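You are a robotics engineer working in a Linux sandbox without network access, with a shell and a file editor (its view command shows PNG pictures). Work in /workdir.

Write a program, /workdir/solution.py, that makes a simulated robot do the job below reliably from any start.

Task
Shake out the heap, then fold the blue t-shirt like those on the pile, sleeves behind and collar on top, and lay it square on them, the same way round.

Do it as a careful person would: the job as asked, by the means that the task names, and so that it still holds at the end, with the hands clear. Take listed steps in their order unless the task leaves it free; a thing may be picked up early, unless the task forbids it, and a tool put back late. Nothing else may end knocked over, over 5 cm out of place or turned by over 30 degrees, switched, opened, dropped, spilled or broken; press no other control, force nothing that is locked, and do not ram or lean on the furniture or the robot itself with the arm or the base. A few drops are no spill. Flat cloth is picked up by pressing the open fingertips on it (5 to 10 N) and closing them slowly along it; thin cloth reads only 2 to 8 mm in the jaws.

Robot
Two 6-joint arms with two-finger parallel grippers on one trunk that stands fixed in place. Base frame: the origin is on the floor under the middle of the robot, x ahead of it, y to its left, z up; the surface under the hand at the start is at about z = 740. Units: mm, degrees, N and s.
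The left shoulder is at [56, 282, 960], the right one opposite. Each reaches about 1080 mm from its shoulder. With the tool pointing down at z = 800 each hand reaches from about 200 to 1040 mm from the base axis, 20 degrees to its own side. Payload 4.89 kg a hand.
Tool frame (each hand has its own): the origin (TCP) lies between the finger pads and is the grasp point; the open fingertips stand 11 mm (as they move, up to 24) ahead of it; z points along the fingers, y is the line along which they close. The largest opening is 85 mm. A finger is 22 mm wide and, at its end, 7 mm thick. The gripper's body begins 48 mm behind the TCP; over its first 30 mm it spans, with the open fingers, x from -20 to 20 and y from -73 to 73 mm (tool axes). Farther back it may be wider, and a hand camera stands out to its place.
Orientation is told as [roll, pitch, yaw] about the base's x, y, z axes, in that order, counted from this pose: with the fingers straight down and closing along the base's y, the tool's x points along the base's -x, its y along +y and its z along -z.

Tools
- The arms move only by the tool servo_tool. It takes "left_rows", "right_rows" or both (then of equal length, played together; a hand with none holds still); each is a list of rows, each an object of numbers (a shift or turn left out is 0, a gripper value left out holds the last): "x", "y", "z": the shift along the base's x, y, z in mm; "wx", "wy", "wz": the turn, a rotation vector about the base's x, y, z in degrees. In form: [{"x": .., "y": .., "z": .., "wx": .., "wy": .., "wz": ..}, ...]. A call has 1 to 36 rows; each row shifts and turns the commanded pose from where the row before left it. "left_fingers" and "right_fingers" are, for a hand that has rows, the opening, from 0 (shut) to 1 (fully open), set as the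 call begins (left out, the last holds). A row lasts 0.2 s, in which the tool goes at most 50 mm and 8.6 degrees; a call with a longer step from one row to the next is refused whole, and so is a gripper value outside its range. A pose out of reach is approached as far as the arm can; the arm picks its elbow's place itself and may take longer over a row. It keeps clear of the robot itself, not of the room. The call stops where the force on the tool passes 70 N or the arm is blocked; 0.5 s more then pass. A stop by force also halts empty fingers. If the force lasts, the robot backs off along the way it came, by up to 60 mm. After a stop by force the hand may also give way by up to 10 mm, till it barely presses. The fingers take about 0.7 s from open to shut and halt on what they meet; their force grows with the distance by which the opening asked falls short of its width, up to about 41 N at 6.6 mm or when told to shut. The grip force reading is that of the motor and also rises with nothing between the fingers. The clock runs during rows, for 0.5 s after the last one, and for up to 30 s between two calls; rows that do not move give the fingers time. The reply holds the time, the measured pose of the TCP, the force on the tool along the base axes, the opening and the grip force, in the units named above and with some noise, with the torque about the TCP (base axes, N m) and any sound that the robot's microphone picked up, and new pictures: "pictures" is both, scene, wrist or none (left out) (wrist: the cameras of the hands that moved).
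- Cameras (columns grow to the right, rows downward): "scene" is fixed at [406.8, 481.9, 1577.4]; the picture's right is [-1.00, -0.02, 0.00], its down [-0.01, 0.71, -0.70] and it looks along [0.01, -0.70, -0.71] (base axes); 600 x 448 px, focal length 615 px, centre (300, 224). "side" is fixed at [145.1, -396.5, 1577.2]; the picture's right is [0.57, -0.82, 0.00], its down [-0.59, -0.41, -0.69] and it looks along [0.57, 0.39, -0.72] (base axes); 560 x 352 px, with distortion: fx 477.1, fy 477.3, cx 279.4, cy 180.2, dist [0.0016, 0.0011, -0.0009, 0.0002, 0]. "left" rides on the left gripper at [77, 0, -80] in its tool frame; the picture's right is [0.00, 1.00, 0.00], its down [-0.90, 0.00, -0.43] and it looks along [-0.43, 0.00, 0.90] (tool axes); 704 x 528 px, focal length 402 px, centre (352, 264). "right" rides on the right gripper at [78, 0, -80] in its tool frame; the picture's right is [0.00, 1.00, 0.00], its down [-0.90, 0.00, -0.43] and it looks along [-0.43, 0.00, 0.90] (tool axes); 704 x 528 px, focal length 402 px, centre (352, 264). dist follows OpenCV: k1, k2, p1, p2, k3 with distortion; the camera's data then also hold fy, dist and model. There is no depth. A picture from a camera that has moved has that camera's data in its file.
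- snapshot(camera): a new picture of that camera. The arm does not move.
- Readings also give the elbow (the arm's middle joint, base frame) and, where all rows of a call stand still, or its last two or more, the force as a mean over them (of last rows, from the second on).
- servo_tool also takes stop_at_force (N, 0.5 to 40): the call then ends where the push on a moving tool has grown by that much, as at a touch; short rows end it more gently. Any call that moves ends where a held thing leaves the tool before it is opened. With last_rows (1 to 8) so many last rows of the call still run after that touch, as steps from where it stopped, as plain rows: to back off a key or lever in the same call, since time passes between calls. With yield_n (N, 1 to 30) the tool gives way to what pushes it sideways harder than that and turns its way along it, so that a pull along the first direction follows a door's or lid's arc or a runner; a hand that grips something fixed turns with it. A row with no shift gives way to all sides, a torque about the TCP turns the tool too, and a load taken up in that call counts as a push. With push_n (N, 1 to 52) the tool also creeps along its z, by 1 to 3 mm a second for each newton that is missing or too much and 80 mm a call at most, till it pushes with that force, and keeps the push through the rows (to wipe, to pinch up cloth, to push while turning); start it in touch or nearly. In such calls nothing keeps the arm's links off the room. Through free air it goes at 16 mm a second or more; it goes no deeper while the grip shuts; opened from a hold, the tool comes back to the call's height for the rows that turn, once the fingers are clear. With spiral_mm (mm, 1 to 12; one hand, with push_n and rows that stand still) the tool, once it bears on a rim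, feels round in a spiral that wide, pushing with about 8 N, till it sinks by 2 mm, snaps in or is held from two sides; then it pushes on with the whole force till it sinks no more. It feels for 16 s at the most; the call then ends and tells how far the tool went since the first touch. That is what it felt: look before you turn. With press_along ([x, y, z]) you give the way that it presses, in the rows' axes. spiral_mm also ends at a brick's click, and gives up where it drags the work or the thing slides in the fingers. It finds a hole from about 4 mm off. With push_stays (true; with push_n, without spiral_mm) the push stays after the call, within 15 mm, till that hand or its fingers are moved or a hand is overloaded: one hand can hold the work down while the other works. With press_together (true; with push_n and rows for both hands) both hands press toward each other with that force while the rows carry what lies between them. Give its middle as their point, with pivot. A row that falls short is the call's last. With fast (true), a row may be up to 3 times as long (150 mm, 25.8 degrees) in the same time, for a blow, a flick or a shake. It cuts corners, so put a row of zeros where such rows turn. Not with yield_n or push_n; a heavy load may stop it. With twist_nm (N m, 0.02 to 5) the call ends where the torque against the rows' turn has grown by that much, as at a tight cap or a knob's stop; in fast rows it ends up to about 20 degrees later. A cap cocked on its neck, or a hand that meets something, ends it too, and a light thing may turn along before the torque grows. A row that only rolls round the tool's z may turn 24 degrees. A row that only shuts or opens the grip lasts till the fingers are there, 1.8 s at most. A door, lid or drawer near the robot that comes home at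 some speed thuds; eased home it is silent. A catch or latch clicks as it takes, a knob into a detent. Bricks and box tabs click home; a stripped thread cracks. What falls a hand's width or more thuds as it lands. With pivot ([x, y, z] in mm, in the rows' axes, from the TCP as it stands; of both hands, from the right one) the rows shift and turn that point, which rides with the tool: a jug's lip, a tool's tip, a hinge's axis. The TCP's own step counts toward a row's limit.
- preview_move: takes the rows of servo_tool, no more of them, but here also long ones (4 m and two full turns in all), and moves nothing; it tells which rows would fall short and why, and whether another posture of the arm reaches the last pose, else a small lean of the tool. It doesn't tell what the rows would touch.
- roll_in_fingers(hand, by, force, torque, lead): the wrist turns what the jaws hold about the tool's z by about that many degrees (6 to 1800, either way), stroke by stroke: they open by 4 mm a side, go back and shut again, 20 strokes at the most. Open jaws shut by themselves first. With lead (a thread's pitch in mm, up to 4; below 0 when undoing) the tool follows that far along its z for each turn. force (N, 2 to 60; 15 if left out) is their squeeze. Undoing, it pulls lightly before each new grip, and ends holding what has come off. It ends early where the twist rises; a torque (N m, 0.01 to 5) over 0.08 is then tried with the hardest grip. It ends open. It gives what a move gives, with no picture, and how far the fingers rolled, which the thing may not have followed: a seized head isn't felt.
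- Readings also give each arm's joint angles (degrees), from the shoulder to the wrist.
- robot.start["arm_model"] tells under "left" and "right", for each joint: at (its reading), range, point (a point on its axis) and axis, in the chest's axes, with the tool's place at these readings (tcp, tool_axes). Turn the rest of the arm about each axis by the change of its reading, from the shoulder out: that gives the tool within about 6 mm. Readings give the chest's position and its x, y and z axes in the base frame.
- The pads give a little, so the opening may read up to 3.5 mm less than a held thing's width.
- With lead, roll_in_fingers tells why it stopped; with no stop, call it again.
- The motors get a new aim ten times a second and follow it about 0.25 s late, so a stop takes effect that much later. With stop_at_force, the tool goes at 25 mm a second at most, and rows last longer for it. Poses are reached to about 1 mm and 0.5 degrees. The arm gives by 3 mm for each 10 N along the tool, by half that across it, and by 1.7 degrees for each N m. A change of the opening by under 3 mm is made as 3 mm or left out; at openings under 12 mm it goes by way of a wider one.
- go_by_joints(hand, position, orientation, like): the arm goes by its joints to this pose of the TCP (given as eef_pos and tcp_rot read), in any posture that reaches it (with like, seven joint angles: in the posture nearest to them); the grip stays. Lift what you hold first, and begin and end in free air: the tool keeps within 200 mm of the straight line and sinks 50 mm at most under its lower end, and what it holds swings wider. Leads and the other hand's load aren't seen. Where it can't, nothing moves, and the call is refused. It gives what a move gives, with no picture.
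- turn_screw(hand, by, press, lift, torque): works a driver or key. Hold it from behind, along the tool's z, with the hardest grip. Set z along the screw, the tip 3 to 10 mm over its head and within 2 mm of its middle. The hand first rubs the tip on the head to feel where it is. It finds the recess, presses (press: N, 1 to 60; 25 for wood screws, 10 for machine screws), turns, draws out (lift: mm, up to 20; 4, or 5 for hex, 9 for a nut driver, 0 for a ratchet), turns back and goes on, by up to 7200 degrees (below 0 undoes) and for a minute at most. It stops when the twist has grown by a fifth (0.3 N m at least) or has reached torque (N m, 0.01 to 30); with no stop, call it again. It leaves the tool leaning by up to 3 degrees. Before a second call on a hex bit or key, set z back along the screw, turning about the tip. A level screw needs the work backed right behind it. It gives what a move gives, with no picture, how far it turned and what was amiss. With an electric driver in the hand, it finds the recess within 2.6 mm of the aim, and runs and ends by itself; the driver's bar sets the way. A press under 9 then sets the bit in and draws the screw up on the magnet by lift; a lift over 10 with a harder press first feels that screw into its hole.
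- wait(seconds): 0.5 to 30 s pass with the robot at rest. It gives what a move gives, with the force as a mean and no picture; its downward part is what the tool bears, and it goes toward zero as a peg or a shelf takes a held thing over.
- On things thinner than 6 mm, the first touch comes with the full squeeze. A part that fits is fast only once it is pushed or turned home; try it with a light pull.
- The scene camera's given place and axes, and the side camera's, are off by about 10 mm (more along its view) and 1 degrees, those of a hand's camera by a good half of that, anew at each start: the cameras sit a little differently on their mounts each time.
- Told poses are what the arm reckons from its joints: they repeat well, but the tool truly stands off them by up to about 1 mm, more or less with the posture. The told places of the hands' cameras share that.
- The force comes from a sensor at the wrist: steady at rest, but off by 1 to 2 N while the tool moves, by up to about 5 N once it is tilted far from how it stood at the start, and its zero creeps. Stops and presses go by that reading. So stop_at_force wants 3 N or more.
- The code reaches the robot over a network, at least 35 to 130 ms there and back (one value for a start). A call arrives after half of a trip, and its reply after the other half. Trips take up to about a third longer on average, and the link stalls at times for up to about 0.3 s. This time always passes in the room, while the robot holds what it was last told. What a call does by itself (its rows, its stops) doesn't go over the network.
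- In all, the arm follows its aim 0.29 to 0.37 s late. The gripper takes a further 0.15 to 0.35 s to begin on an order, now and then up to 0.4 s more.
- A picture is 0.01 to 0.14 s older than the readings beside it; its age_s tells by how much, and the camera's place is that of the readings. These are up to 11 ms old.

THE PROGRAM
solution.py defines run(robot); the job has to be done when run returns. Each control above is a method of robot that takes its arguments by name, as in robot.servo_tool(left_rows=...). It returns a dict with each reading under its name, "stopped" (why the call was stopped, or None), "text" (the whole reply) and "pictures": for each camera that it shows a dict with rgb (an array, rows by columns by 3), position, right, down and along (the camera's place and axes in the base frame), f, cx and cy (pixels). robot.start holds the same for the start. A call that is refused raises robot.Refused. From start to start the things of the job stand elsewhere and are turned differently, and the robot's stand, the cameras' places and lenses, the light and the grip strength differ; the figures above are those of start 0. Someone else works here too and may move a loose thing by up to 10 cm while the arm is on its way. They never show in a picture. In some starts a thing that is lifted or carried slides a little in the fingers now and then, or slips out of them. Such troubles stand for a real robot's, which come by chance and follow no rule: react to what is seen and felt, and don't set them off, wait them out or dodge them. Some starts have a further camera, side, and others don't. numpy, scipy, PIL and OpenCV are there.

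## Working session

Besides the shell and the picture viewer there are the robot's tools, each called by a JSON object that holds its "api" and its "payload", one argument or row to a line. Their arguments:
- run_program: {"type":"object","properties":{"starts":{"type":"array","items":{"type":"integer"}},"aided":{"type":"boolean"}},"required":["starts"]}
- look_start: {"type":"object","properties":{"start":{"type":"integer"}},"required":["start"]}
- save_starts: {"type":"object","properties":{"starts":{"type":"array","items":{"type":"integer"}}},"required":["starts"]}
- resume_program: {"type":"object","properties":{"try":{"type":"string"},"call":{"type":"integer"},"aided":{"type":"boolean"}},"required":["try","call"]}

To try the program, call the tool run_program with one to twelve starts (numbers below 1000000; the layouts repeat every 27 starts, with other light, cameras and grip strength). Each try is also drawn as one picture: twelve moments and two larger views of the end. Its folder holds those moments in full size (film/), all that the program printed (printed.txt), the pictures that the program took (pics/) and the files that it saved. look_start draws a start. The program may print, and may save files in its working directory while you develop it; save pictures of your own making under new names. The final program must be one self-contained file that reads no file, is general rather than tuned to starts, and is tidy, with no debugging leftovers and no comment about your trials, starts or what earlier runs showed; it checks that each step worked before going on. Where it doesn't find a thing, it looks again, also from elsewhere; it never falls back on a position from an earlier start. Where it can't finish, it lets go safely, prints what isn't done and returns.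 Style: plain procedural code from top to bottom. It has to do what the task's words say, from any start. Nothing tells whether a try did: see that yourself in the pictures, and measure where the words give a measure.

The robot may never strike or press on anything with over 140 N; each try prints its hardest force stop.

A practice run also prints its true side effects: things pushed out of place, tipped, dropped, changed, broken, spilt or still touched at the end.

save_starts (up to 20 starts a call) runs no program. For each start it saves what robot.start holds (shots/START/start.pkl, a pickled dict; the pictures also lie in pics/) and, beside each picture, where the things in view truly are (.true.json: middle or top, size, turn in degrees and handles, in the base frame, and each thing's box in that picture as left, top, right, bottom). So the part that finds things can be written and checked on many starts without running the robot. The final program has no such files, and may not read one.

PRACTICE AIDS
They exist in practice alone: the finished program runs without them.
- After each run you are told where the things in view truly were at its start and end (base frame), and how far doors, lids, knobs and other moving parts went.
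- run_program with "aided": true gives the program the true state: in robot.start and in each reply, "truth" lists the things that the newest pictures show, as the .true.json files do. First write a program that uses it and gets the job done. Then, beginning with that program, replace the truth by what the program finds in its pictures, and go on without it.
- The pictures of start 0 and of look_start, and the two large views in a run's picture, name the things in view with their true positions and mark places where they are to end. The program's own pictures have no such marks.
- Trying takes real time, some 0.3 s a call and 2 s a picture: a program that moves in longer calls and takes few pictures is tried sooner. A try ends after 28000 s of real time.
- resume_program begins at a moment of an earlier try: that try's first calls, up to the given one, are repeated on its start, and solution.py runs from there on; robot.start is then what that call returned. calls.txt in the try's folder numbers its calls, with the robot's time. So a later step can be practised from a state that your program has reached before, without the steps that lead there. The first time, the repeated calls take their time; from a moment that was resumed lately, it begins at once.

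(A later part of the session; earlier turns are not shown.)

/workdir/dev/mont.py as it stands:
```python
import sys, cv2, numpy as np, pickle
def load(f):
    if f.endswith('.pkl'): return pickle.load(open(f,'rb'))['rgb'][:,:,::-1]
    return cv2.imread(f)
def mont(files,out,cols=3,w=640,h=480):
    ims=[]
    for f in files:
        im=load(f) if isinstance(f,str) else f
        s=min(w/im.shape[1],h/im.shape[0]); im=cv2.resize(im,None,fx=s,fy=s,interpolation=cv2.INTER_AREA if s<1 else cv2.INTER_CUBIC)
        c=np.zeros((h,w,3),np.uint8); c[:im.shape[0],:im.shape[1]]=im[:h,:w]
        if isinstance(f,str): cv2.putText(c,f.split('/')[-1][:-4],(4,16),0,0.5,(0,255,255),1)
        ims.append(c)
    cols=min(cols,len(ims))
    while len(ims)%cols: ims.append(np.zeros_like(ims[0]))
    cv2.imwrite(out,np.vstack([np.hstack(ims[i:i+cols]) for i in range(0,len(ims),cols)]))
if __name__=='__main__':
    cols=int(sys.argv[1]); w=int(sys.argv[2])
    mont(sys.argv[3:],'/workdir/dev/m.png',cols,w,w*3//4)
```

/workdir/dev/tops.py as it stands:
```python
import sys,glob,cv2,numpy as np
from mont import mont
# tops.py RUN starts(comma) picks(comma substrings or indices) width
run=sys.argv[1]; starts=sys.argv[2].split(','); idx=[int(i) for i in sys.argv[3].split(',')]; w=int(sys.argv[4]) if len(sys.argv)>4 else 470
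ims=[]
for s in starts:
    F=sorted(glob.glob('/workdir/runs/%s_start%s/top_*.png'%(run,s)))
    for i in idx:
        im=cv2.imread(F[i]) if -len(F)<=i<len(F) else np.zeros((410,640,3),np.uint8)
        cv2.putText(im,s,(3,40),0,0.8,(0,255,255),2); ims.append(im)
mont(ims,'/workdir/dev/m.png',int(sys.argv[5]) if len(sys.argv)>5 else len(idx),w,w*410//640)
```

{"api": "run_program", "payload": {
  "starts": [10,22,4,7,17,18],
  "aided": true
}}

```text
start 10: the program ran to its end; ended at 280 s after 130 calls; force stops 0; side effects: tee pile was pushed out of place; picture: runs/034_start10/film.png
truly, at the start (base frame, mm): blue t-shirt middle [670.0, -36.0, 784.0], its own corners (two of the hem, then the upper outer ends) [[577.0, -50.0, 744.0], [680.0, -16.0, 742.0], [598.0, -169.0, 752.0], [598.0, 20.0, 741.0]], the middle of its top edge [783.0, -61.0, 744.0], 12% lying open
truly, at the end (base frame, mm): blue t-shirt middle [630.0, 381.0, 793.0], its own corners (two of the hem, then the upper outer ends) [[751.0, 508.0, 780.0], [726.0, 322.0, 784.0], [736.0, 362.0, 790.0], [704.0, 383.0, 804.0]], the middle of its top edge [820.0, 379.0, 781.0], 30% lying open; folded blue t-shirt middle [639.0, 376.0, 769.0], turned -93.0 degrees; folded blue t-shirt middle [656.0, 376.0, 749.0], turned -96.0 degrees
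Not done: a hand fell short of its goal

start 22: the program ran to its end; ended at 300 s after 143 calls; force stops 0; side effects: tee pile was pushed out of place; picture: runs/034_start22/film.png
truly, at the start (base frame, mm): blue t-shirt middle [511.0, -23.0, 784.0], its own corners (two of the hem, then the upper outer ends) [[418.0, -5.0, 744.0], [527.0, -8.0, 742.0], [399.0, -125.0, 752.0], [462.0, 54.0, 741.0]], the middle of its top edge [609.0, -84.0, 744.0], 12% lying open; folded blue t-shirt middle [412.0, 550.0, 769.0], turned -89.0 degrees; folded blue t-shirt middle [429.0, 554.0, 749.0], turned -92.0 degrees
truly, at the end (base frame, mm): blue t-shirt middle [574.0, 499.0, 793.0], its own corners (two of the hem, then the upper outer ends) [[745.0, 490.0, 795.0], [629.0, 402.0, 795.0], [673.0, 444.0, 788.0], [630.0, 476.0, 799.0]], the middle of its top edge [722.0, 397.0, 781.0], 29% lying open
Not done: the pile is not back in its place

start 4: the program ran to its end; ended at 297 s after 141 calls; force stops 0; side effects: none; picture: runs/034_start4/film.png
truly, at the start (base frame, mm): blue t-shirt middle [790.0, 67.0, 784.0], its own corners (two of the hem, then the upper outer ends) [[695.0, 62.0, 745.0], [801.0, 86.0, 742.0], [704.0, -58.0, 752.0], [724.0, 130.0, 741.0]], the middle of its top edge [899.0, 30.0, 744.0], 12% lying open
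truly, at the end (base frame, mm): blue t-shirt middle [754.0, 633.0, 795.0], its own corners (two of the hem, then the upper outer ends) [[837.0, 682.0, 781.0], [796.0, 598.0, 799.0], [893.0, 606.0, 782.0], [835.0, 624.0, 785.0]], the middle of its top edge [960.0, 648.0, 749.0], 31% lying open

start 7: the program ran to its end; ended at 86 s after 47 calls; force stops 0; side effects: work tee is still touched; picture: runs/034_start7/film.png
truly, at the start (base frame, mm): blue t-shirt middle [561.0, 463.0, 784.0], its own corners (two of the hem, then the upper outer ends) [[468.0, 480.0, 744.0], [576.0, 479.0, 742.0], [449.0, 360.0, 752.0], [511.0, 539.0, 741.0]], the middle of its top edge [659.0, 402.0, 744.0], 12% lying open
truly, at the end (base frame, mm): blue t-shirt middle [607.0, 396.0, 754.0], its own corners (two of the hem, then the upper outer ends) [[761.0, 793.0, 780.0], [671.0, 453.0, 741.0], [454.0, 47.0, 748.0], [834.0, 438.0, 741.0]], the middle of its top edge [556.0, 195.0, 742.0], 36% lying open; folded blue t-shirt middle [584.0, 997.0, 769.0], turned -94.0 degrees; folded blue t-shirt middle [600.0, 994.0, 749.0], turned -97.0 degrees
Not done: the shirt has not fallen open

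start 17: the program ran to its end; ended at 213 s after 102 calls; force stops 0; side effects: none; picture: runs/034_start17/film.png
truly, at the start (base frame, mm): blue t-shirt middle [478.0, 286.0, 784.0], its own corners (two of the hem, then the upper outer ends) [[392.0, 247.0, 745.0], [481.0, 308.0, 742.0], [445.0, 138.0, 752.0], [393.0, 320.0, 741.0]], the middle of its top edge [593.0, 294.0, 744.0], 12% lying open
truly, at the end (base frame, mm): blue t-shirt middle [561.0, 50.0, 754.0], its own corners (two of the hem, then the upper outer ends) [[537.0, -57.0, 796.0], [550.0, -13.0, 776.0], [509.0, -13.0, 757.0], [630.0, -11.0, 752.0]], the middle of its top edge [562.0, -143.0, 742.0], 27% lying open
Not done: a hand fell short of its goal

start 18: the program ran to its end; ended at 149 s after 78 calls; force stops 0; side effects: none; picture: runs/034_start18/film.png
truly, at the start (base frame, mm): blue t-shirt middle [769.0, -55.0, 784.0], its own corners (two of the hem, then the upper outer ends) [[677.0, -31.0, 745.0], [786.0, -40.0, 742.0], [649.0, -148.0, 752.0], [725.0, 25.0, 741.0]], the middle of its top edge [862.0, -123.0, 744.0], 12% lying open
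truly, at the end (base frame, mm): blue t-shirt middle [772.0, -137.0, 747.0], its own corners (two of the hem, then the upper outer ends) [[657.0, 204.0, 745.0], [959.0, 166.0, 742.0], [1020.0, -291.0, 741.0], [770.0, -285.0, 752.0]], the middle of its top edge [712.0, -427.0, 742.0], 74% lying open
Not done: the cloth lies out of reach
```

```bash
cd /workdir/dev; for s in 10 22 4 17; do echo == $s; grep -h "BOX" ../runs/034_start$s/log.txt | cut -c1-170; done; python3 tops.py 034 10,22,4,7,17,18 2,3,4,5,6 376
```

```text
== 10
BOX find_pile foot [549.2, 542.0] mid [723.4, 528.1] axis -4.5 w 270 l 349
BOX fold_hem foot [587.2, 299.7] mid [582.9, -37.3] axis -90.7 w 270 l 674
BOX stack/find_package foot [582.2, -18.2] mid [585.7, -198.2] axis -88.9 w 274 l 360
BOX stack/find_pile foot [549.6, 541.8] mid [724.0, 527.8] axis -4.6 w 270 l 350
BOX stack/draw_pile/find_pile foot [468.6, 387.3] mid [642.6, 374.6] axis -4.2 w 270 l 349
BOX stack/find_package foot [582.1, -18.6] mid [585.8, -199.0] axis -88.9 w 274 l 361
== 22
BOX find_pile foot [234.4, 548.7] mid [409.2, 549.5] axis 0.3 w 270 l 350
BOX fold_hem foot [437.3, 287.5] mid [441.1, -56.6] axis -89.4 w 265 l 688
BOX stack/find_package foot [446.7, -30.3] mid [444.6, -209.2] axis -90.7 w 271 l 358
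BOX stack/find_pile foot [234.5, 548.7] mid [409.4, 549.4] axis 0.2 w 270 l 350
BOX stack/draw_pile/find_pile foot [443.8, 192.5] mid [618.5, 193.1] axis 0.2 w 269 l 350
BOX stack/find_package foot [446.8, -30.5] mid [444.6, -209.3] axis -90.7 w 271 l 358
BOX stack/find_pile foot [444.1, 192.5] mid [625.8, 193.8] axis 0.4 w 290 l 363
BOX stack/push_pile/find_pile foot [428.9, 590.6] mid [585.2, 495.0] axis -31.5 w 303 l 367
== 4
BOX find_pile foot [614.0, 663.4] mid [788.5, 655.2] axis -2.7 w 270 l 349
BOX fold_hem foot [666.0, 321.3] mid [653.1, -16.0] axis -92.2 w 261 l 675
BOX stack/find_package foot [655.6, 9.3] mid [650.5, -172.5] axis -91.6 w 275 l 364
BOX stack/find_pile foot [614.1, 663.4] mid [788.5, 655.4] axis -2.6 w 269 l 349
BOX stack/draw_pile/find_pile foot [524.5, 308.1] mid [699.1, 301.3] axis -2.2 w 270 l 349
BOX stack/find_package foot [655.4, 9.1] mid [650.4, -172.1] axis -91.6 w 274 l 363
BOX stack/find_pile foot [525.7, 314.6] mid [718.3, 295.8] axis -5.6 w 284 l 387
BOX stack/push_pile/find_pile foot [578.0, 664.9] mid [770.9, 653.3] axis -3.4 w 284 l 386
== 17
BOX find_pile foot [463.6, 805.1] mid [636.8, 831.7] axis 8.7 w 270 l 351
BOX fold_hem foot [569.0, 520.7] mid [561.6, 181.8] axis -91.2 w 261 l 678
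```

View /workdir/dev/m.png

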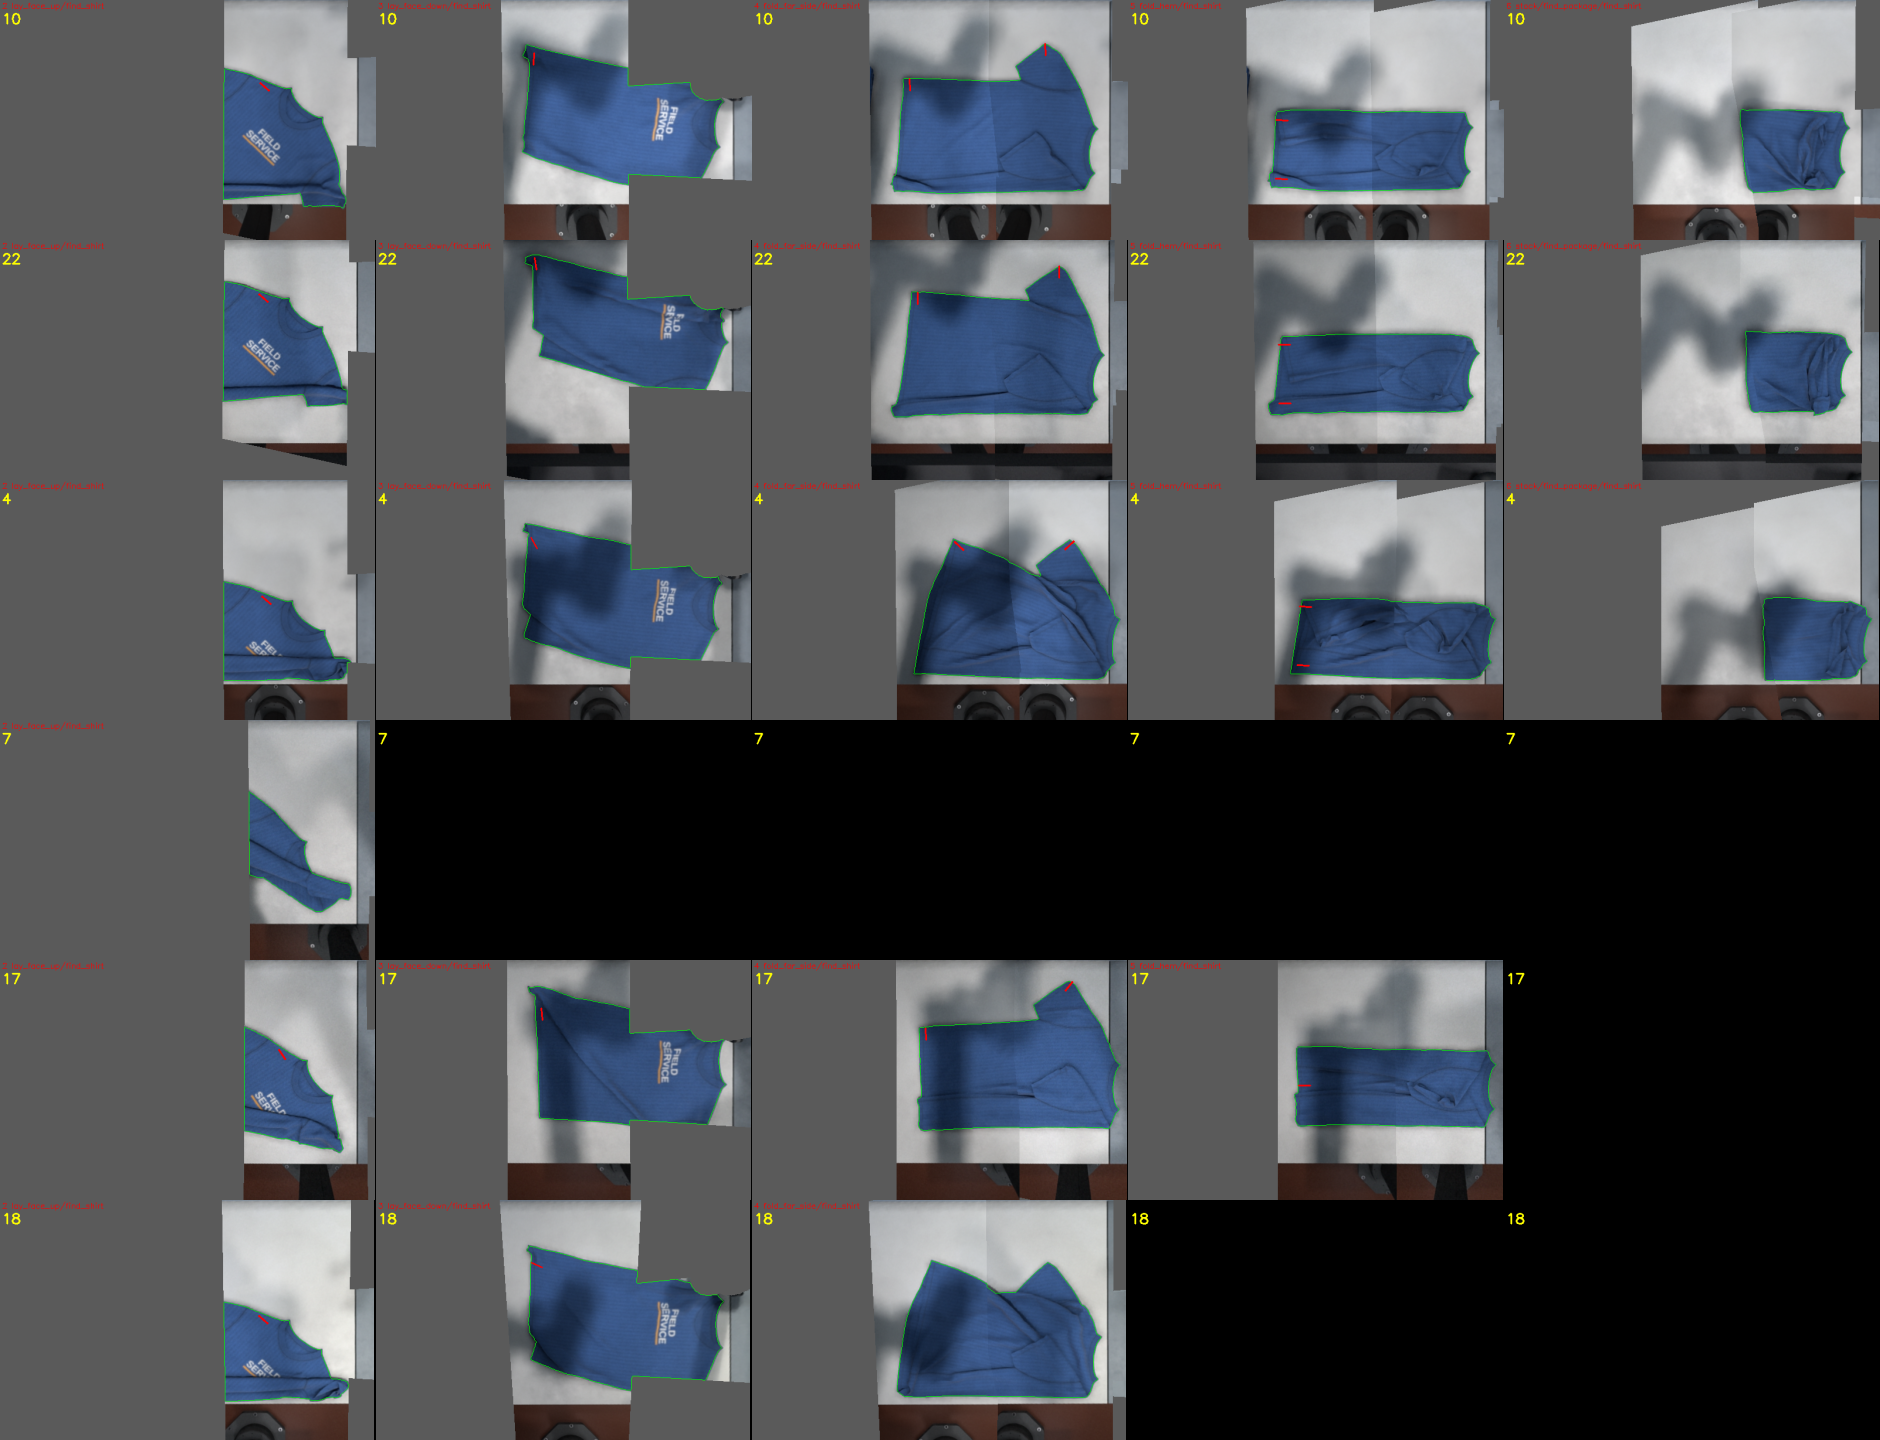

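```bash
cd /workdir/dev; R=../runs/034_start; grep -A14 "lay_package/pinch/set_f" ${R}10/log.txt | cut -c1-200; echo; tail -6 ${R}17/log.txt | cut -c1-250; echo; grep -A2 "#.*push_pile" ${R}22/log.txt | grep -v right| cut -c1-150; python3 - <<'E'
import cv2,glob
from mont import mont,load
R='../runs/034_start'
L=lambda s,k:sorted(glob.glob(R+s+'/film/*'))[k]
P=lambda s,k:sorted(glob.glob(R+s+'/v_0*'))[k]
mont([L('10',-2),L('10',-1),L('17',-1),P('22',-3),P('22',-2),P('22',-1),P('4',-2),P('4',-1),L('4',-1)],'m.png',3,600,450)
E
```

```text
#101 fold_hem/fold_over/let_go/shift t=211.1 real=931 
     left [555.8, -61.9, 909.0] [14.9, 0.3, -0.8] F [1.4, 0.5, -0.2] w 22.0 0.0 [37.2, 37.5, 0.0, 73.2, 101.5, 101.8, 37.3]
     right [562.1, -77.0, 1245.4] [-0.1, 11.7, -89.9] F [-0.7, -0.5, -0.7] w 85.1 0.0 [17.0, 12.0, 0.0, 63.1, 78.4, 78.8, 107.2]
#102 stack/find_package/find_shirt/look t=212.9 real=932 
     left [551.2, -33.8, 934.5] [13.0, -1.2, -7.9] F [0.8, 0.8, -1.1] w 84.7 0.1 [35.6, 31.2, 0.0, 80.4, 106.5, 102.1, 28.4]
     right [561.7, -70.0, 1245.5] [-1.3, 12.7, -90.1] F [-0.7, -0.8, -0.7] w 85.1 0.1 [17.2, 12.7, 0.0, 62.2, 77.5, 77.5, 107.4]

#135 stack/push_pile t=282.3 real=1173 
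     left [627.4, 13.0, 768.7] [0.0, 12.1, -89.4] F [-1.1, 0.5, -0.3] w 85.2 0.0 [28.3, 46.2, 0.0, 81.3, 121.5, 100.6, -60.6]
#136 stack/push_pile/touch_down/shift t=284.0 real=1174 STOP stopped in row 1 (left hand): the force on the tool changed by as much as was asked; the 
     left [627.6, 12.9, 752.6] [0.0, 12.1, -89.3] F [-1.0, -0.1, 0.5] w 85.2 0.1 [28.3, 47.6, 0.0, 81.5, 123.1, 100.6, -60.4]
#137 stack/push_pile/shift t=285.0 real=1175 
     left [627.5, 13.1, 757.6] [-0.1, 12.2, -89.3] F [-0.4, 0.4, -0.1] w 85.2 0.0 [28.3, 47.1, 0.0, 81.4, 122.5, 100.6, -60.4]
#138 stack/push_pile t=291.7 real=1240 
     left [410.7, 390.5, 757.8] [0.1, 12.0, -90.1] F [-0.6, -0.8, 0.4] w 85.2 0.2 [-9.1, 16.7, 0.0, 146.8, 165.6, 101.8, -99.4]
#139 stack/push_pile t=293.5 real=1244 
     left [411.1, 365.8, 887.6] [0.1, 12.1, -89.9] F [-0.6, 0.5, -1.0] w 85.2 0.1 [-4.8, -7.2, 0.0, 138.6, 132.6, 102.0, -94.9]
#140 stack/push_pile/find_pile/look t=296.2 real=1246 
     left [409.6, 491.0, 1245.5] [0.2, 11.6, -90.1] F [-1.2, 0.4, -0.9] w 85.2 0.0 [-26.2, -20.8, 0.0, 93.6, 78.1, 100.3, -116.8]
#141 snap v_041_left stack/push_pile/find_pile/look [([[745.0, 490.0, 795.0], [629.0, 402.0, 795.0], [673.0, 444.0, 788.0], [630.0, 476.0, 799.0]], [7
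#142 stack/push_pile/find_pile/look t=299.5 real=1249 
     left [616.0, 295.9, 1245.5] [-0.2, 12.1, -90.0] F [-0.6, 0.8, 0.5] w 85.2 0.0 [4.1, 12.4, 0.0, 61.4, 72.8, 102.1, -85.8]
#143 snap v_042_left stack/push_pile/find_pile/look [([[745.0, 490.0, 795.0], [629.0, 402.0, 795.0], [673.0, 444.0, 788.0], [630.0, 476.0, 799.0]], [7
INSPECT 11 stack/push_pile/find_pile area 103184 print 5492 views 2
BOX stack/push_pile/find_pile foot [428.9, 590.6] mid [585.2, 495.0] axis -31.5 w 303 l 367
```

View /workdir/dev/m.png

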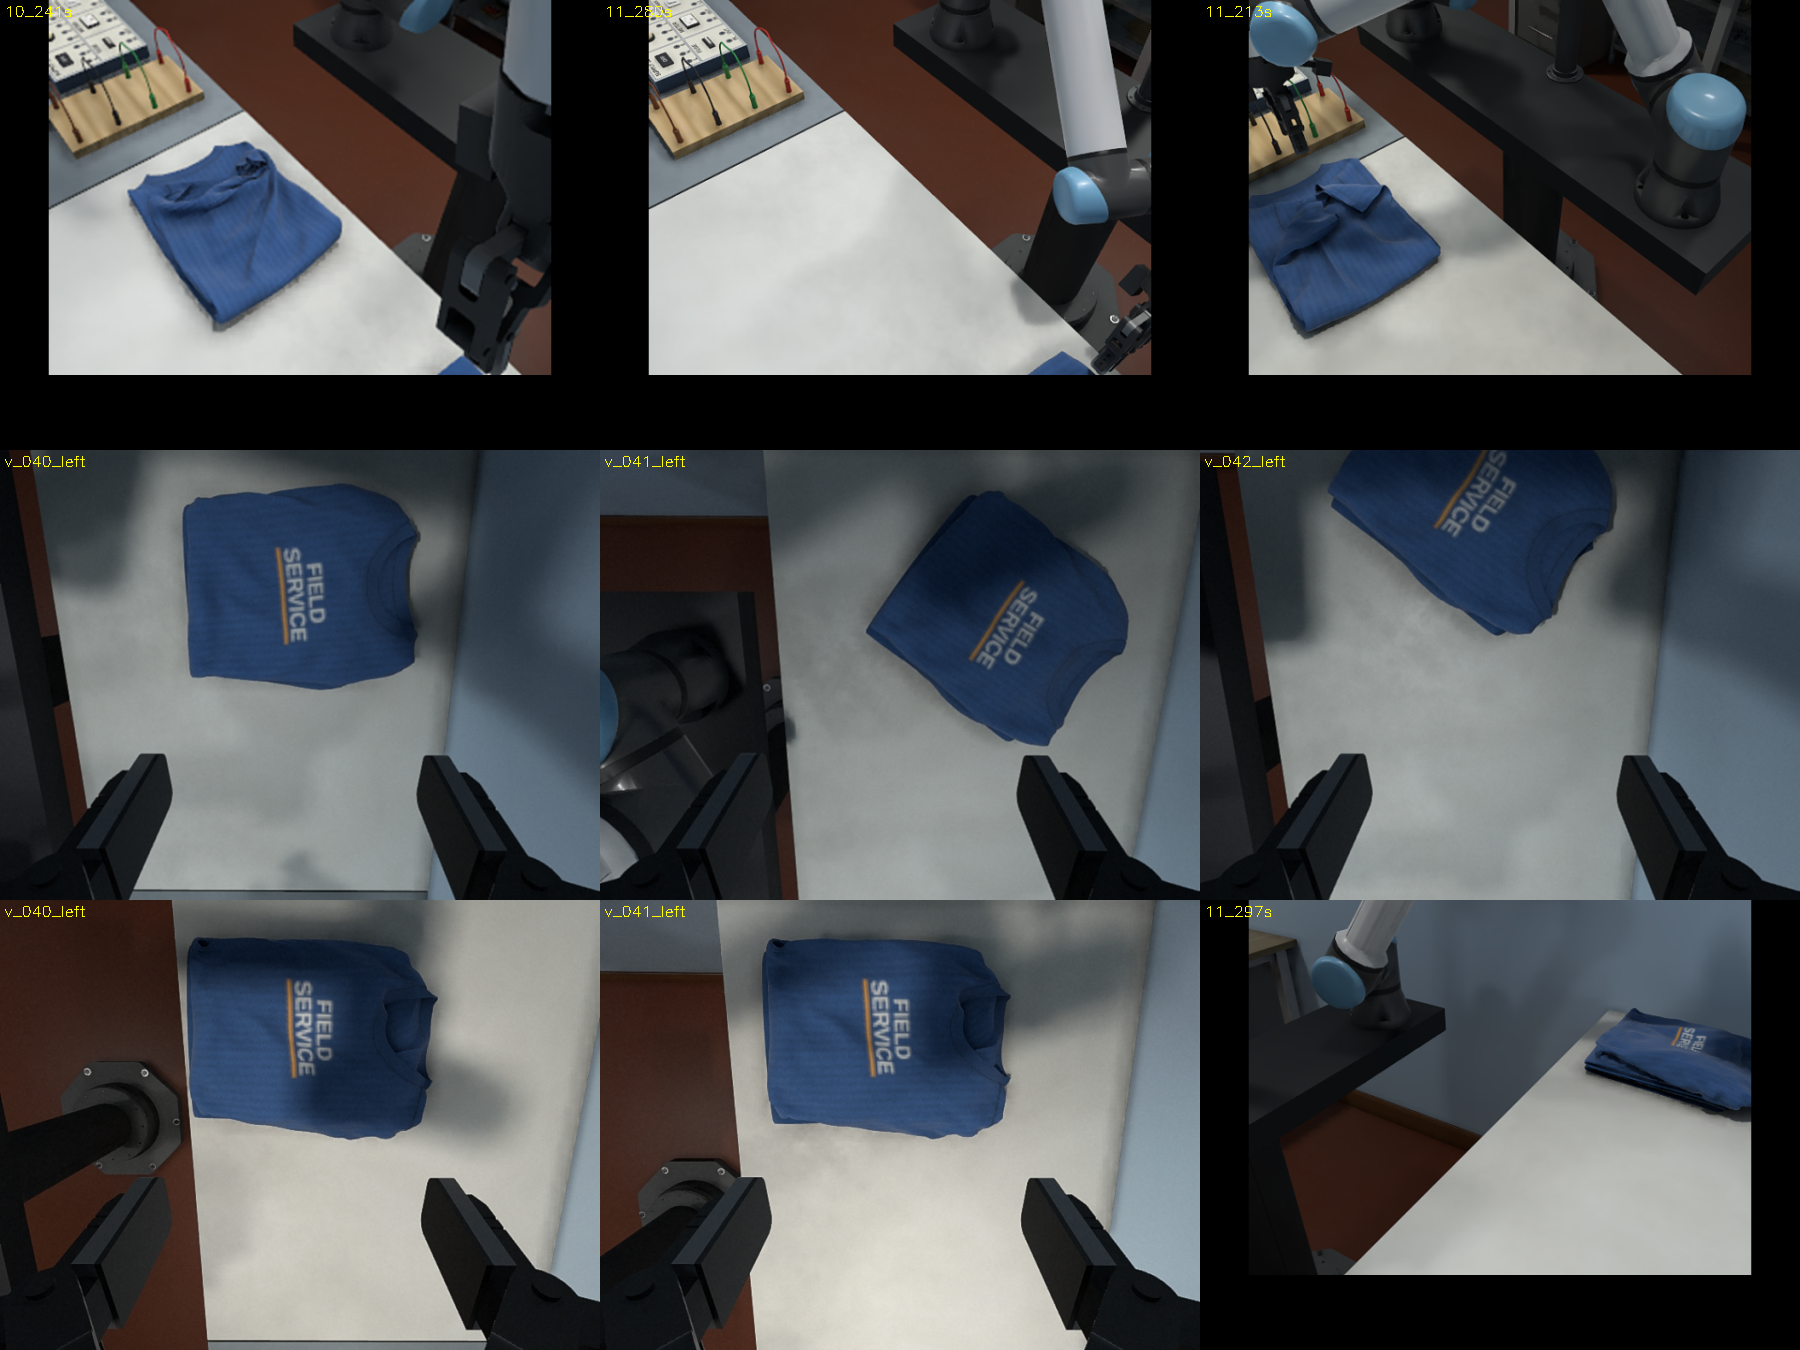

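```bash
cd /workdir/dev; ls; wc -l motion.py see.py shape.py steps.py; cat motion.py
```

```text
arm.py
base.py
col.py
dbg.py
dry.py
ed.py
fake.py
lay.py
lg.py
m.png
m2.png
m3.png
meas.py
mk.sh
mont.py
motion.py
off.py
old
om.py
ortho.py
ov_left0.png
ov_left1.png
ov_right0.png
ov_right1.png
ov_scene0.png
ov_scene1.png
ov_side0.png
ov_side1.png
overview.py
see.py
shape.py
steps.py
t1.py
t2.py
t3.py
t4.py
t5.py
t6.py
t7.py
tops.py
x1.py
  217 motion.py
  192 see.py
  141 shape.py
  358 steps.py
  908 total
"""Shake out a t-shirt, fold it like those on the pile and lay it square on them.

The shirt is hung from a sleeve, shaken and caught at its lowest corner, laid out, and taken up along
the line of its first fold. Laid face down, it gets its other side and its hem folded in. The package
is then hung from its folded edge and laid face up on the pile. Where both hands cannot reach the
pile, the pile is drawn nearer first and pushed back to its place afterwards.
"""
import cv2
import numpy as np
from scipy import ndimage
from scipy.optimize import least_squares
from scipy.spatial.transform import Rotation

HANDS = ("left", "right")
SHOULDER = {"left": np.array([60.0, 420.0]), "right": np.array([60.0, -420.0])}
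X, Y = np.eye(2)
UP = np.array([0.0, 0.0, 1.0])
DOWN = np.diag([-1.0, 1.0, -1.0])
MIRROR = np.diag([1.0, -1.0, 1.0])
CAMERA_AT = np.array([77.0, 0.0, -80.0])
STILL = {"x": 0.0}
TABLE = 740.0
PILE_TOP = TABLE + 39
CELL = 2.0
GRID = np.arange(0, 1400, CELL), np.arange(-900, 1400, CELL)

state = {}


class Trouble(Exception):
    """A step did not come out as planned."""


class Missed(Trouble):
    """A grasp failed and left the cloth as it was, so the step can be tried again."""


# ---------------------------------------------------------------- geometry

def length(v):
    return np.linalg.norm(v, axis=-1)


def unit(v):
    return v / length(v)[..., None]


def heading(v):
    return np.degrees(np.arctan2(v[1], v[0]))


def toward(degrees):
    return np.array([np.cos(np.radians(degrees)), np.sin(np.radians(degrees))])


def left_of(v):
    return np.array([-v[1], v[0]])


def at(spot, z):
    return np.array([spot[0], spot[1], z], float)


def turn(axis, degrees):
    return Rotation.from_rotvec(np.asarray(axis, float) * degrees, degrees=True).as_matrix()


def tool(yaw, lean=0.0, way=X):
    """Fingers down with this yaw, then leaned so that they point along a level direction."""
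    return turn(at(-left_of(way), 0), lean) @ turn(UP, yaw) @ DOWN


def position(hand):
    return np.array(state["reading"][hand + "_eef_pos"], float)


def attitude(hand):
    return Rotation.from_euler("xyz", state["reading"][hand + "_tcp_rot"], degrees=True).as_matrix() @ DOWN


def opening(hand):
    return state["reading"][hand + "_gripper_width"]


# ---------------------------------------------------------------- arms

def posture(hand, p, R):
    """For a tool pose: the distance from shoulder to wrist, the arm's links as line segments, and the wrist's roll."""
    flip = MIRROR if hand == "right" else np.eye(3)
    p, R = flip @ p, flip @ R @ flip
    along, shoulder = R[:, 2], at(SHOULDER["left"], 960)
    wrist = p - 242 * along
    w = wrist - shoulder
    out = np.sqrt(max(w[0] ** 2 + w[1] ** 2 - 134 ** 2, 1.0))
    swing = np.arctan2(w[1], w[0]) + np.arctan2(134, out)
    ahead, side = np.array([[np.cos(swing), np.sin(swing), 0], [-np.sin(swing), np.cos(swing), 0]])
    link = unit((along @ ahead) * UP - along[2] * ahead)
    out, up = out - 100 * (link @ ahead), w[2] - 100 * link[2]
    span = np.hypot(out, up)
    bend = np.arccos(np.clip((span ** 2 - 425 ** 2 - 392 ** 2) / (2 * 425 * 392), -1, 1))
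    lift = np.arctan2(out, up) - np.arctan2(392 * np.sin(bend), 425 + 392 * np.cos(bend))
    knuckle = wrist - 100 * link
    forearm = knuckle + 127 * side
    elbow = shoulder + 425 * (np.sin(lift) * ahead + np.cos(lift) * UP) - 7 * side
    lens = p + R @ CAMERA_AT
    links = np.array([[p - 60 * along, wrist - 15 * along], [wrist, knuckle - 15 * link],
                      [knuckle, forearm + 15 * side], [forearm, elbow], [elbow, elbow - 130 * side],
                      [elbow - 130 * side, shoulder - 138 * side], [lens, lens]])
    return span, links @ flip, np.degrees(np.arccos(np.clip(-link @ R[:, 0], -1, 1)))


def gaps(one, other):
    """Distances between the links of two arms."""
    share = np.linspace(0, 1, 12)[:, None, None]
    points = (one[:, 0] * (1 - share) + one[:, 1] * share)[:, :, None] - other[:, 0]
    way = other[:, 1] - other[:, 0]
    foot = np.clip((points * way).sum(-1) / ((way * way).sum(-1) + 1e-9), 0, 1)
    return length(points - foot[..., None] * way).min(0).ravel()


def overreach(span, links, roll):
    """By how many mm an arm is too stretched, too folded, too near the table and the walls, or too twisted."""
    ends = links.reshape(-1, 3)
    return np.maximum([span - 798, 215 - span, TABLE + 45 - ends[:, 2].min(),
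                       *(ends[:, :2].max(0) + 75 - state["far corner"]), 2 * (roll - 162)], 0)


def strain(poses):
    """By how many mm {hand: pose} breaks the limits of reach and room; a hand left out stands still."""
    arms = {h: posture(h, *(poses[h] if h in poses else (position(h), attitude(h)))) for h in HANDS}
    return np.concatenate([overreach(*arms[h]) for h in poses] +
                          [np.maximum(114 - gaps(arms["left"][1], arms["right"][1]), 0)])


def ease(poses, guess=None):
    """Lean the tools as little as will bring the poses within reach and clear of each other."""
    def leaned(leans):
        return {h: (p, turn(at(lean, 0), 1) @ R) for (h, (p, R)), lean in zip(poses.items(), leans.reshape(-1, 2))}

    leans = np.zeros(2 * len(poses))
    if strain(poses).any():
        leans = least_squares(lambda v: np.concatenate([0.25 * v, strain(leaned(v))]),
                              leans if guess is None else guess, x_scale=10.0, ftol=1e-3, max_nfev=20).x
    return leaned(leans), leans


def difference(a, b):
    return b[0] - a[0], Rotation.from_matrix(b[1] @ a[1].T).as_rotvec(degrees=True)


def pieces(a, b, step, angle):
    """In how many steps of this size the hands get from poses a to poses b."""
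    return max(1, *(int(np.ceil(max(length(np.array(difference(a[h], b[h]))) / [step, angle]))) for h in b))


def servo(**arguments):
    state["reading"] = state["robot"].servo_tool(**arguments)
    return state["reading"]["stopped"]


def move(stops, step=45.0, fingers=None, rest=0, **options):
    """Go through a list of {hand: (position, attitude)}. Tells whether a touch ended the move."""
    wanted = last = {h: (position(h), attitude(h)) for h in stops[0]}
    rows, leans = {h: [] for h in last}, None
    for goal in stops:
        way = {h: difference(wanted[h], goal[h]) for h in goal}
        for share in np.linspace(0, 1, pieces(wanted, goal, 130, 30) + 1)[1:]:
            poses, leans = ease({h: (p + share * way[h][0], turn(way[h][1], share) @ R)
                                 for h, (p, R) in wanted.items()}, leans)
            count = pieces(last, poses, step, 8)
            for h in poses:
                row = np.concatenate(difference(last[h], poses[h])) / count
                rows[h] += [dict(zip(("x", "y", "z", "wx", "wy", "wz"), row.tolist()))] * count
            last = poses
        wanted = goal
    for h in rows:
        rows[h] += [STILL] * rest
        if fingers is not None:
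            options[h + "_fingers"] = fingers / 85
    for first in range(0, max(map(len, rows.values())), 36):
        stopped = servo(**{h + "_rows": rows[h][first:first + 36] for h in rows}, **options)
        if stopped and "changed by as much" in stopped:
            return True
        if stopped:
            raise Trouble(stopped)
    if max(length(position(h) - last[h][0]) for h in last) > 25:
        raise Trouble("a hand fell short of its goal")
    return False


def shift(hands, offset, **options):
    return move([{h: (position(h) + offset, attitude(h)) for h in hands}], **options)


def set_fingers(hands, width, **options):
    servo(**{h + "_rows": [STILL] * 2 for h in hands}, **{h + "_fingers": width / 85 for h in hands}, **options)


def touch_down(hand, force=4):
    if not shift([hand], (TABLE - position(hand)[2]) * UP, stop_at_force=force):
        raise Trouble("the fingers found no surface")


def shake(hands, depth, times):
    rows = [{"z": -depth}, STILL, {"z": depth}, STILL] * times
    stopped = servo(**{h + "_rows": rows for h in hands}, fast=True)
    if stopped:
        raise Trouble(stopped)


def let_go(hands, away, width=22):
    """Open a little, slip out of the cloth, and rise clear of it."""
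    set_fingers(hands, width)
    shift(hands, at(away, 45), step=25)
    shift(hands, 90 * UP)
```

```bash
cd /workdir/dev; cat see.py
```

```text
# ---------------------------------------------------------------- pictures

def take(hand):
    """A picture of a hand's camera, with the parts of it that the robot itself does not cover."""
    picture = state["robot"].snapshot(camera=hand)["pictures"][hand]
    view = {"hand": hand, "rgb": cv2.GaussianBlur(picture["rgb"].astype(np.float32), (0, 0), 0.7),
            "eye": np.array(picture["position"]), "axes": np.stack([picture[k] for k in ("right", "down", "along")], 1),
            "f": picture["f"], "centre": np.array([picture["cx"], picture["cy"]]) - 0.5}
    free = np.zeros(view["rgb"].shape[:2], np.uint8)
    free[3:305, 3:-3] = 1
    free[305:-3, 250:440] = opening(hand) > 80
    for arm in HANDS:
        links = posture(arm, position(arm), attitude(arm))[1]
        for k in range(3, 6) if arm == hand else range(7):
            pixels, depths = project(view, np.linspace(*links[k], 12))
            for pixel, depth in zip(pixels[depths > 120], depths[depths > 120]):
                cv2.circle(free, tuple(map(int, pixel)), int(view["f"] * (55 if k in (0, 6) else 85) / depth), 0, -1)
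    view["free"] = free
    return view


def camera(view):
    """Where the camera stood and how, with its mount's error taken out."""
    error = state["mount"][view["hand"]]
    return view["eye"] + view["axes"] @ error[:3], view["axes"] @ turn(error[3:], 1)


def project(view, points):
    eye, axes = camera(view)
    local = (points - eye) @ axes
    return view["centre"] + view["f"] * local[..., :2] / np.maximum(local[..., 2:], 1), local[..., 2]


def sample(view, points):
    """The colours that a view shows at a grid of points, and which of the points it shows."""
    pixels = project(view, points)[0].astype(np.float32)
    colours = cv2.remap(view["rgb"], pixels, None, cv2.INTER_LINEAR) + 3
    return colours / state["white"][view["hand"]], cv2.remap(view["free"], pixels, None, cv2.INTER_NEAREST) > 0


def blueness(colours):
    return (colours[..., 2] - colours[..., 0]) / (colours[..., 2] + colours[..., 0])


def white_of(views):
    """The table's colour in one camera: the commonest pale tint in front of the robot."""
    ahead = np.dstack([*np.mgrid[250:950:7, -250:550:8], np.full((100, 100), TABLE)])
    pixels = np.concatenate([colours[seen] for colours, seen in (sample(view, ahead) for view in views)])
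    tints = blueness(pixels)
    weights, bins = np.histogram(tints, 100, (-0.25, 0.25), weights=pixels[:, 0] ** 4)
    alike = pixels[abs(tints - bins[ndimage.uniform_filter1d(weights, 3).argmax()]) < 0.012]
    return np.median(alike[alike[:, 1] >= np.median(alike[:, 1])], 0)


def spots_of(cells):
    return np.array([GRID[0][0], GRID[1][0]]) + CELL * np.asarray(cells, float)


def cells_of(spots):
    return np.rint((spots - spots_of([0, 0])) / CELL).astype(np.int32)


def top_view(views, z):
    """The plane at height z, each cell from the view that looks down on it most steeply, and the cells seen."""
    points = np.dstack([*np.meshgrid(*GRID, indexing="ij"), np.full((len(GRID[0]), len(GRID[1])), z)])
    colours, best = np.ones(points.shape, np.float32), np.full(points.shape[:2], 1.6)
    for view in views:
        shown, seen = sample(view, points)
        slant = np.hypot(GRID[0][:, None] - view["eye"][0], GRID[1] - view["eye"][1]) / (view["eye"][2] - z)
        better = seen & (slant < best)
        colours[better], best[better] = shown[better], slant[better]
    return colours, best < 1.6


def grown(mask, radius):
    """A mask widened by this radius, or narrowed where it is below zero."""
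    disc = cv2.getStructuringElement(cv2.MORPH_ELLIPSE, (2 * int(abs(radius) / CELL) + 1,) * 2)
    return (cv2.dilate if radius > 0 else cv2.erode)(mask.astype(np.uint8), disc) > 0


def patches(mask, least=0.0):
    """The connected parts of a mask that cover at least this many square mm, largest first."""
    _, labels, stats, _ = cv2.connectedComponentsWithStats(mask.astype(np.uint8), connectivity=4)
    areas = stats[1:, cv2.CC_STAT_AREA] * CELL ** 2
    return [labels == k + 1 for k in np.argsort(-areas)[:4] if areas[k] >= least]


def filled(outline):
    mask = np.zeros((len(GRID[0]), len(GRID[1])), np.uint8)
    return cv2.fillPoly(mask, [cells_of(outline)[:, ::-1].copy()], 1) > 0


def outline_of(mask):
    """The border of a patch, counter-clockwise, as points 2 mm apart."""
    contour = cv2.findContours(mask.astype(np.uint8), cv2.RETR_EXTERNAL, cv2.CHAIN_APPROX_NONE)[0][0]
    points = ndimage.gaussian_filter1d(spots_of(contour[:, 0, ::-1]), 1.2, axis=0, mode="wrap")
    if cv2.contourArea(points.astype(np.float32), oriented=True) < 0:
        points = points[::-1]
    points = np.vstack([points, points[:1]])
    run = np.concatenate([[0], np.cumsum(length(np.diff(points, axis=0)))])
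    return np.stack([np.interp(np.arange(0, run[-1], 2.0), run, points[:, k]) for k in range(2)], 1)


def vantage(hand, spot, height, yaw):
    """A pose from which the hand's camera looks down on a spot, as steeply as the arm can."""
    home = SHOULDER[hand] * [1, 0.7] + 360 * X
    upright = tool(yaw)
    sight = upright @ unit(np.array([-0.21, 0.0, 1.0]))
    for share in np.linspace(0, 1, 41):
        eye = at(spot + share * (home - spot), TABLE + height)
        R = Rotation.align_vectors([at(spot, TABLE) - eye], [sight])[0].as_matrix() @ upright
        if not overreach(*posture(hand, eye - R @ CAMERA_AT, R)).any():
            break
    return eye - R @ CAMERA_AT, R


def look(spots, height=600, yaw=-90):
    """Pictures from above of {hand: spot}."""
    move([{h: vantage(h, spot, height, yaw) for h, spot in spots.items()}], fingers=85, rest=1)
    return [take(h) for h in spots]


# ---------------------------------------------------------------- the table

def rough_table(views):
    """The table top's front, right, back and left edge, to a centimetre or two."""
    colours, seen = top_view(views, TABLE)
    light = colours[..., 1]
    pale = seen & (abs(blueness(cv2.blur(colours, (3, 3)))) < 0.04) & (light > 0.3)
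    pale &= light > 0.8 * ndimage.grey_closing(light, 9)
    top = patches(grown(grown(pale, -10), 10), 2e5)
    if not top or top[0][-1].any() or top[0][:, -1].any():
        raise Trouble("the table cannot be made out")
    return np.array([axis[top[0].sum(1 - k) * CELL > 60][[0, -1]] for k, axis in enumerate(GRID)]).T.ravel()


def edge_pixels(view, edges, side):
    """Where a view from over the table shows one of its edges: a step in tint at the walls, else in brightness."""
    axis, outward = side % 2, 1 if side > 1 else -1
    steps, stations = np.arange(-32, 32, 0.5), np.arange(edges[1 - axis] + 40, edges[3 - axis] - 40, 3.0)
    points = np.full((len(stations), len(steps), 3), TABLE)
    points[..., axis], points[..., 1 - axis] = edges[side] + outward * steps, stations[:, None]
    colours, seen = sample(view, points)
    colours = cv2.GaussianBlur(colours, (0, 0), 2)
    change = np.gradient(blueness(colours) / 0.004 if side > 1 else -colours[..., 1] / 0.012, axis=1)
    index, found = np.arange(len(stations)), change[:, 16:-16].argmax(1) + 16
    bare = np.maximum.accumulate(abs(blueness(colours)), axis=1)[index, found - 14] < 0.08
    good = seen.all(1) & bare & (change[index, found] > 1) & ((view["eye"][axis] - edges[side]) * outward < 0)
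    return project(view, points[index, found][good][::4])[0]


def fit_table(views, edges):
    """Fit the table's edges, and the errors of both cameras' mounts, to the edges in all views."""
    marks = [(view, side, edge_pixels(view, edges, side)) for view in views for side in range(4)]

    def misfit(guess):
        state["mount"] = {"left": guess[:6], "right": guess[6:12]}
        misses = [guess[:12] / np.tile([5, 5, 12, 0.6, 0.6, 0.6], 2), (guess[12:16] - edges) / 30, guess[16:]]
        for view, side, pixels in marks:
            if len(pixels) > 4:
                eye, axes = camera(view)
                ways = np.insert((pixels - view["centre"]) / view["f"], 2, 1, axis=1) @ axes.T
                depths = (TABLE - eye[2]) / ways[:, 2]
                spots = (eye + ways * depths[:, None]) @ turn(UP, guess[16])
                misses.append((spots[:, side % 2] - guess[12 + side]) * view["f"] / depths)
        return np.concatenate(misses)

    start = np.concatenate([state["mount"]["left"], state["mount"]["right"], edges, [0]])
    best = least_squares(misfit, start, loss="soft_l1", x_scale="jac", max_nfev=25).x
    misfit(best)
    return best[12:16]


def survey_table():
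    """Find the table, and use its edges to calibrate the hands' cameras."""
    views = []
    for lean in (0, 22):
        move([{"left": (np.array([380.0, 330, 1400]), tool(0, lean, Y)),
               "right": (np.array([380.0, -170, 1400]), tool(0, lean / 2, Y))}], fingers=85, rest=1)
        views += [take(h) for h in HANDS]
    state["white"] = {h: white_of([view for view in views if view["hand"] == h]) for h in HANDS}
    edges = rough_table(views)
    state["far corner"] = edges[2:]
    spots = {"left": edges[:2] + [200, 780], "right": edges[:2] + [200, 150]}
    for height, yaw in ((620, 80), (330, 110), (330, 20), (330, -110), (620, -80)):
        views += look(spots, height, yaw)
    fit_table(views, edges)
    edges = fit_table(views, rough_table(views))
    state["near corner"], state["far corner"] = edges[:2], edges[2:]
    return views
```

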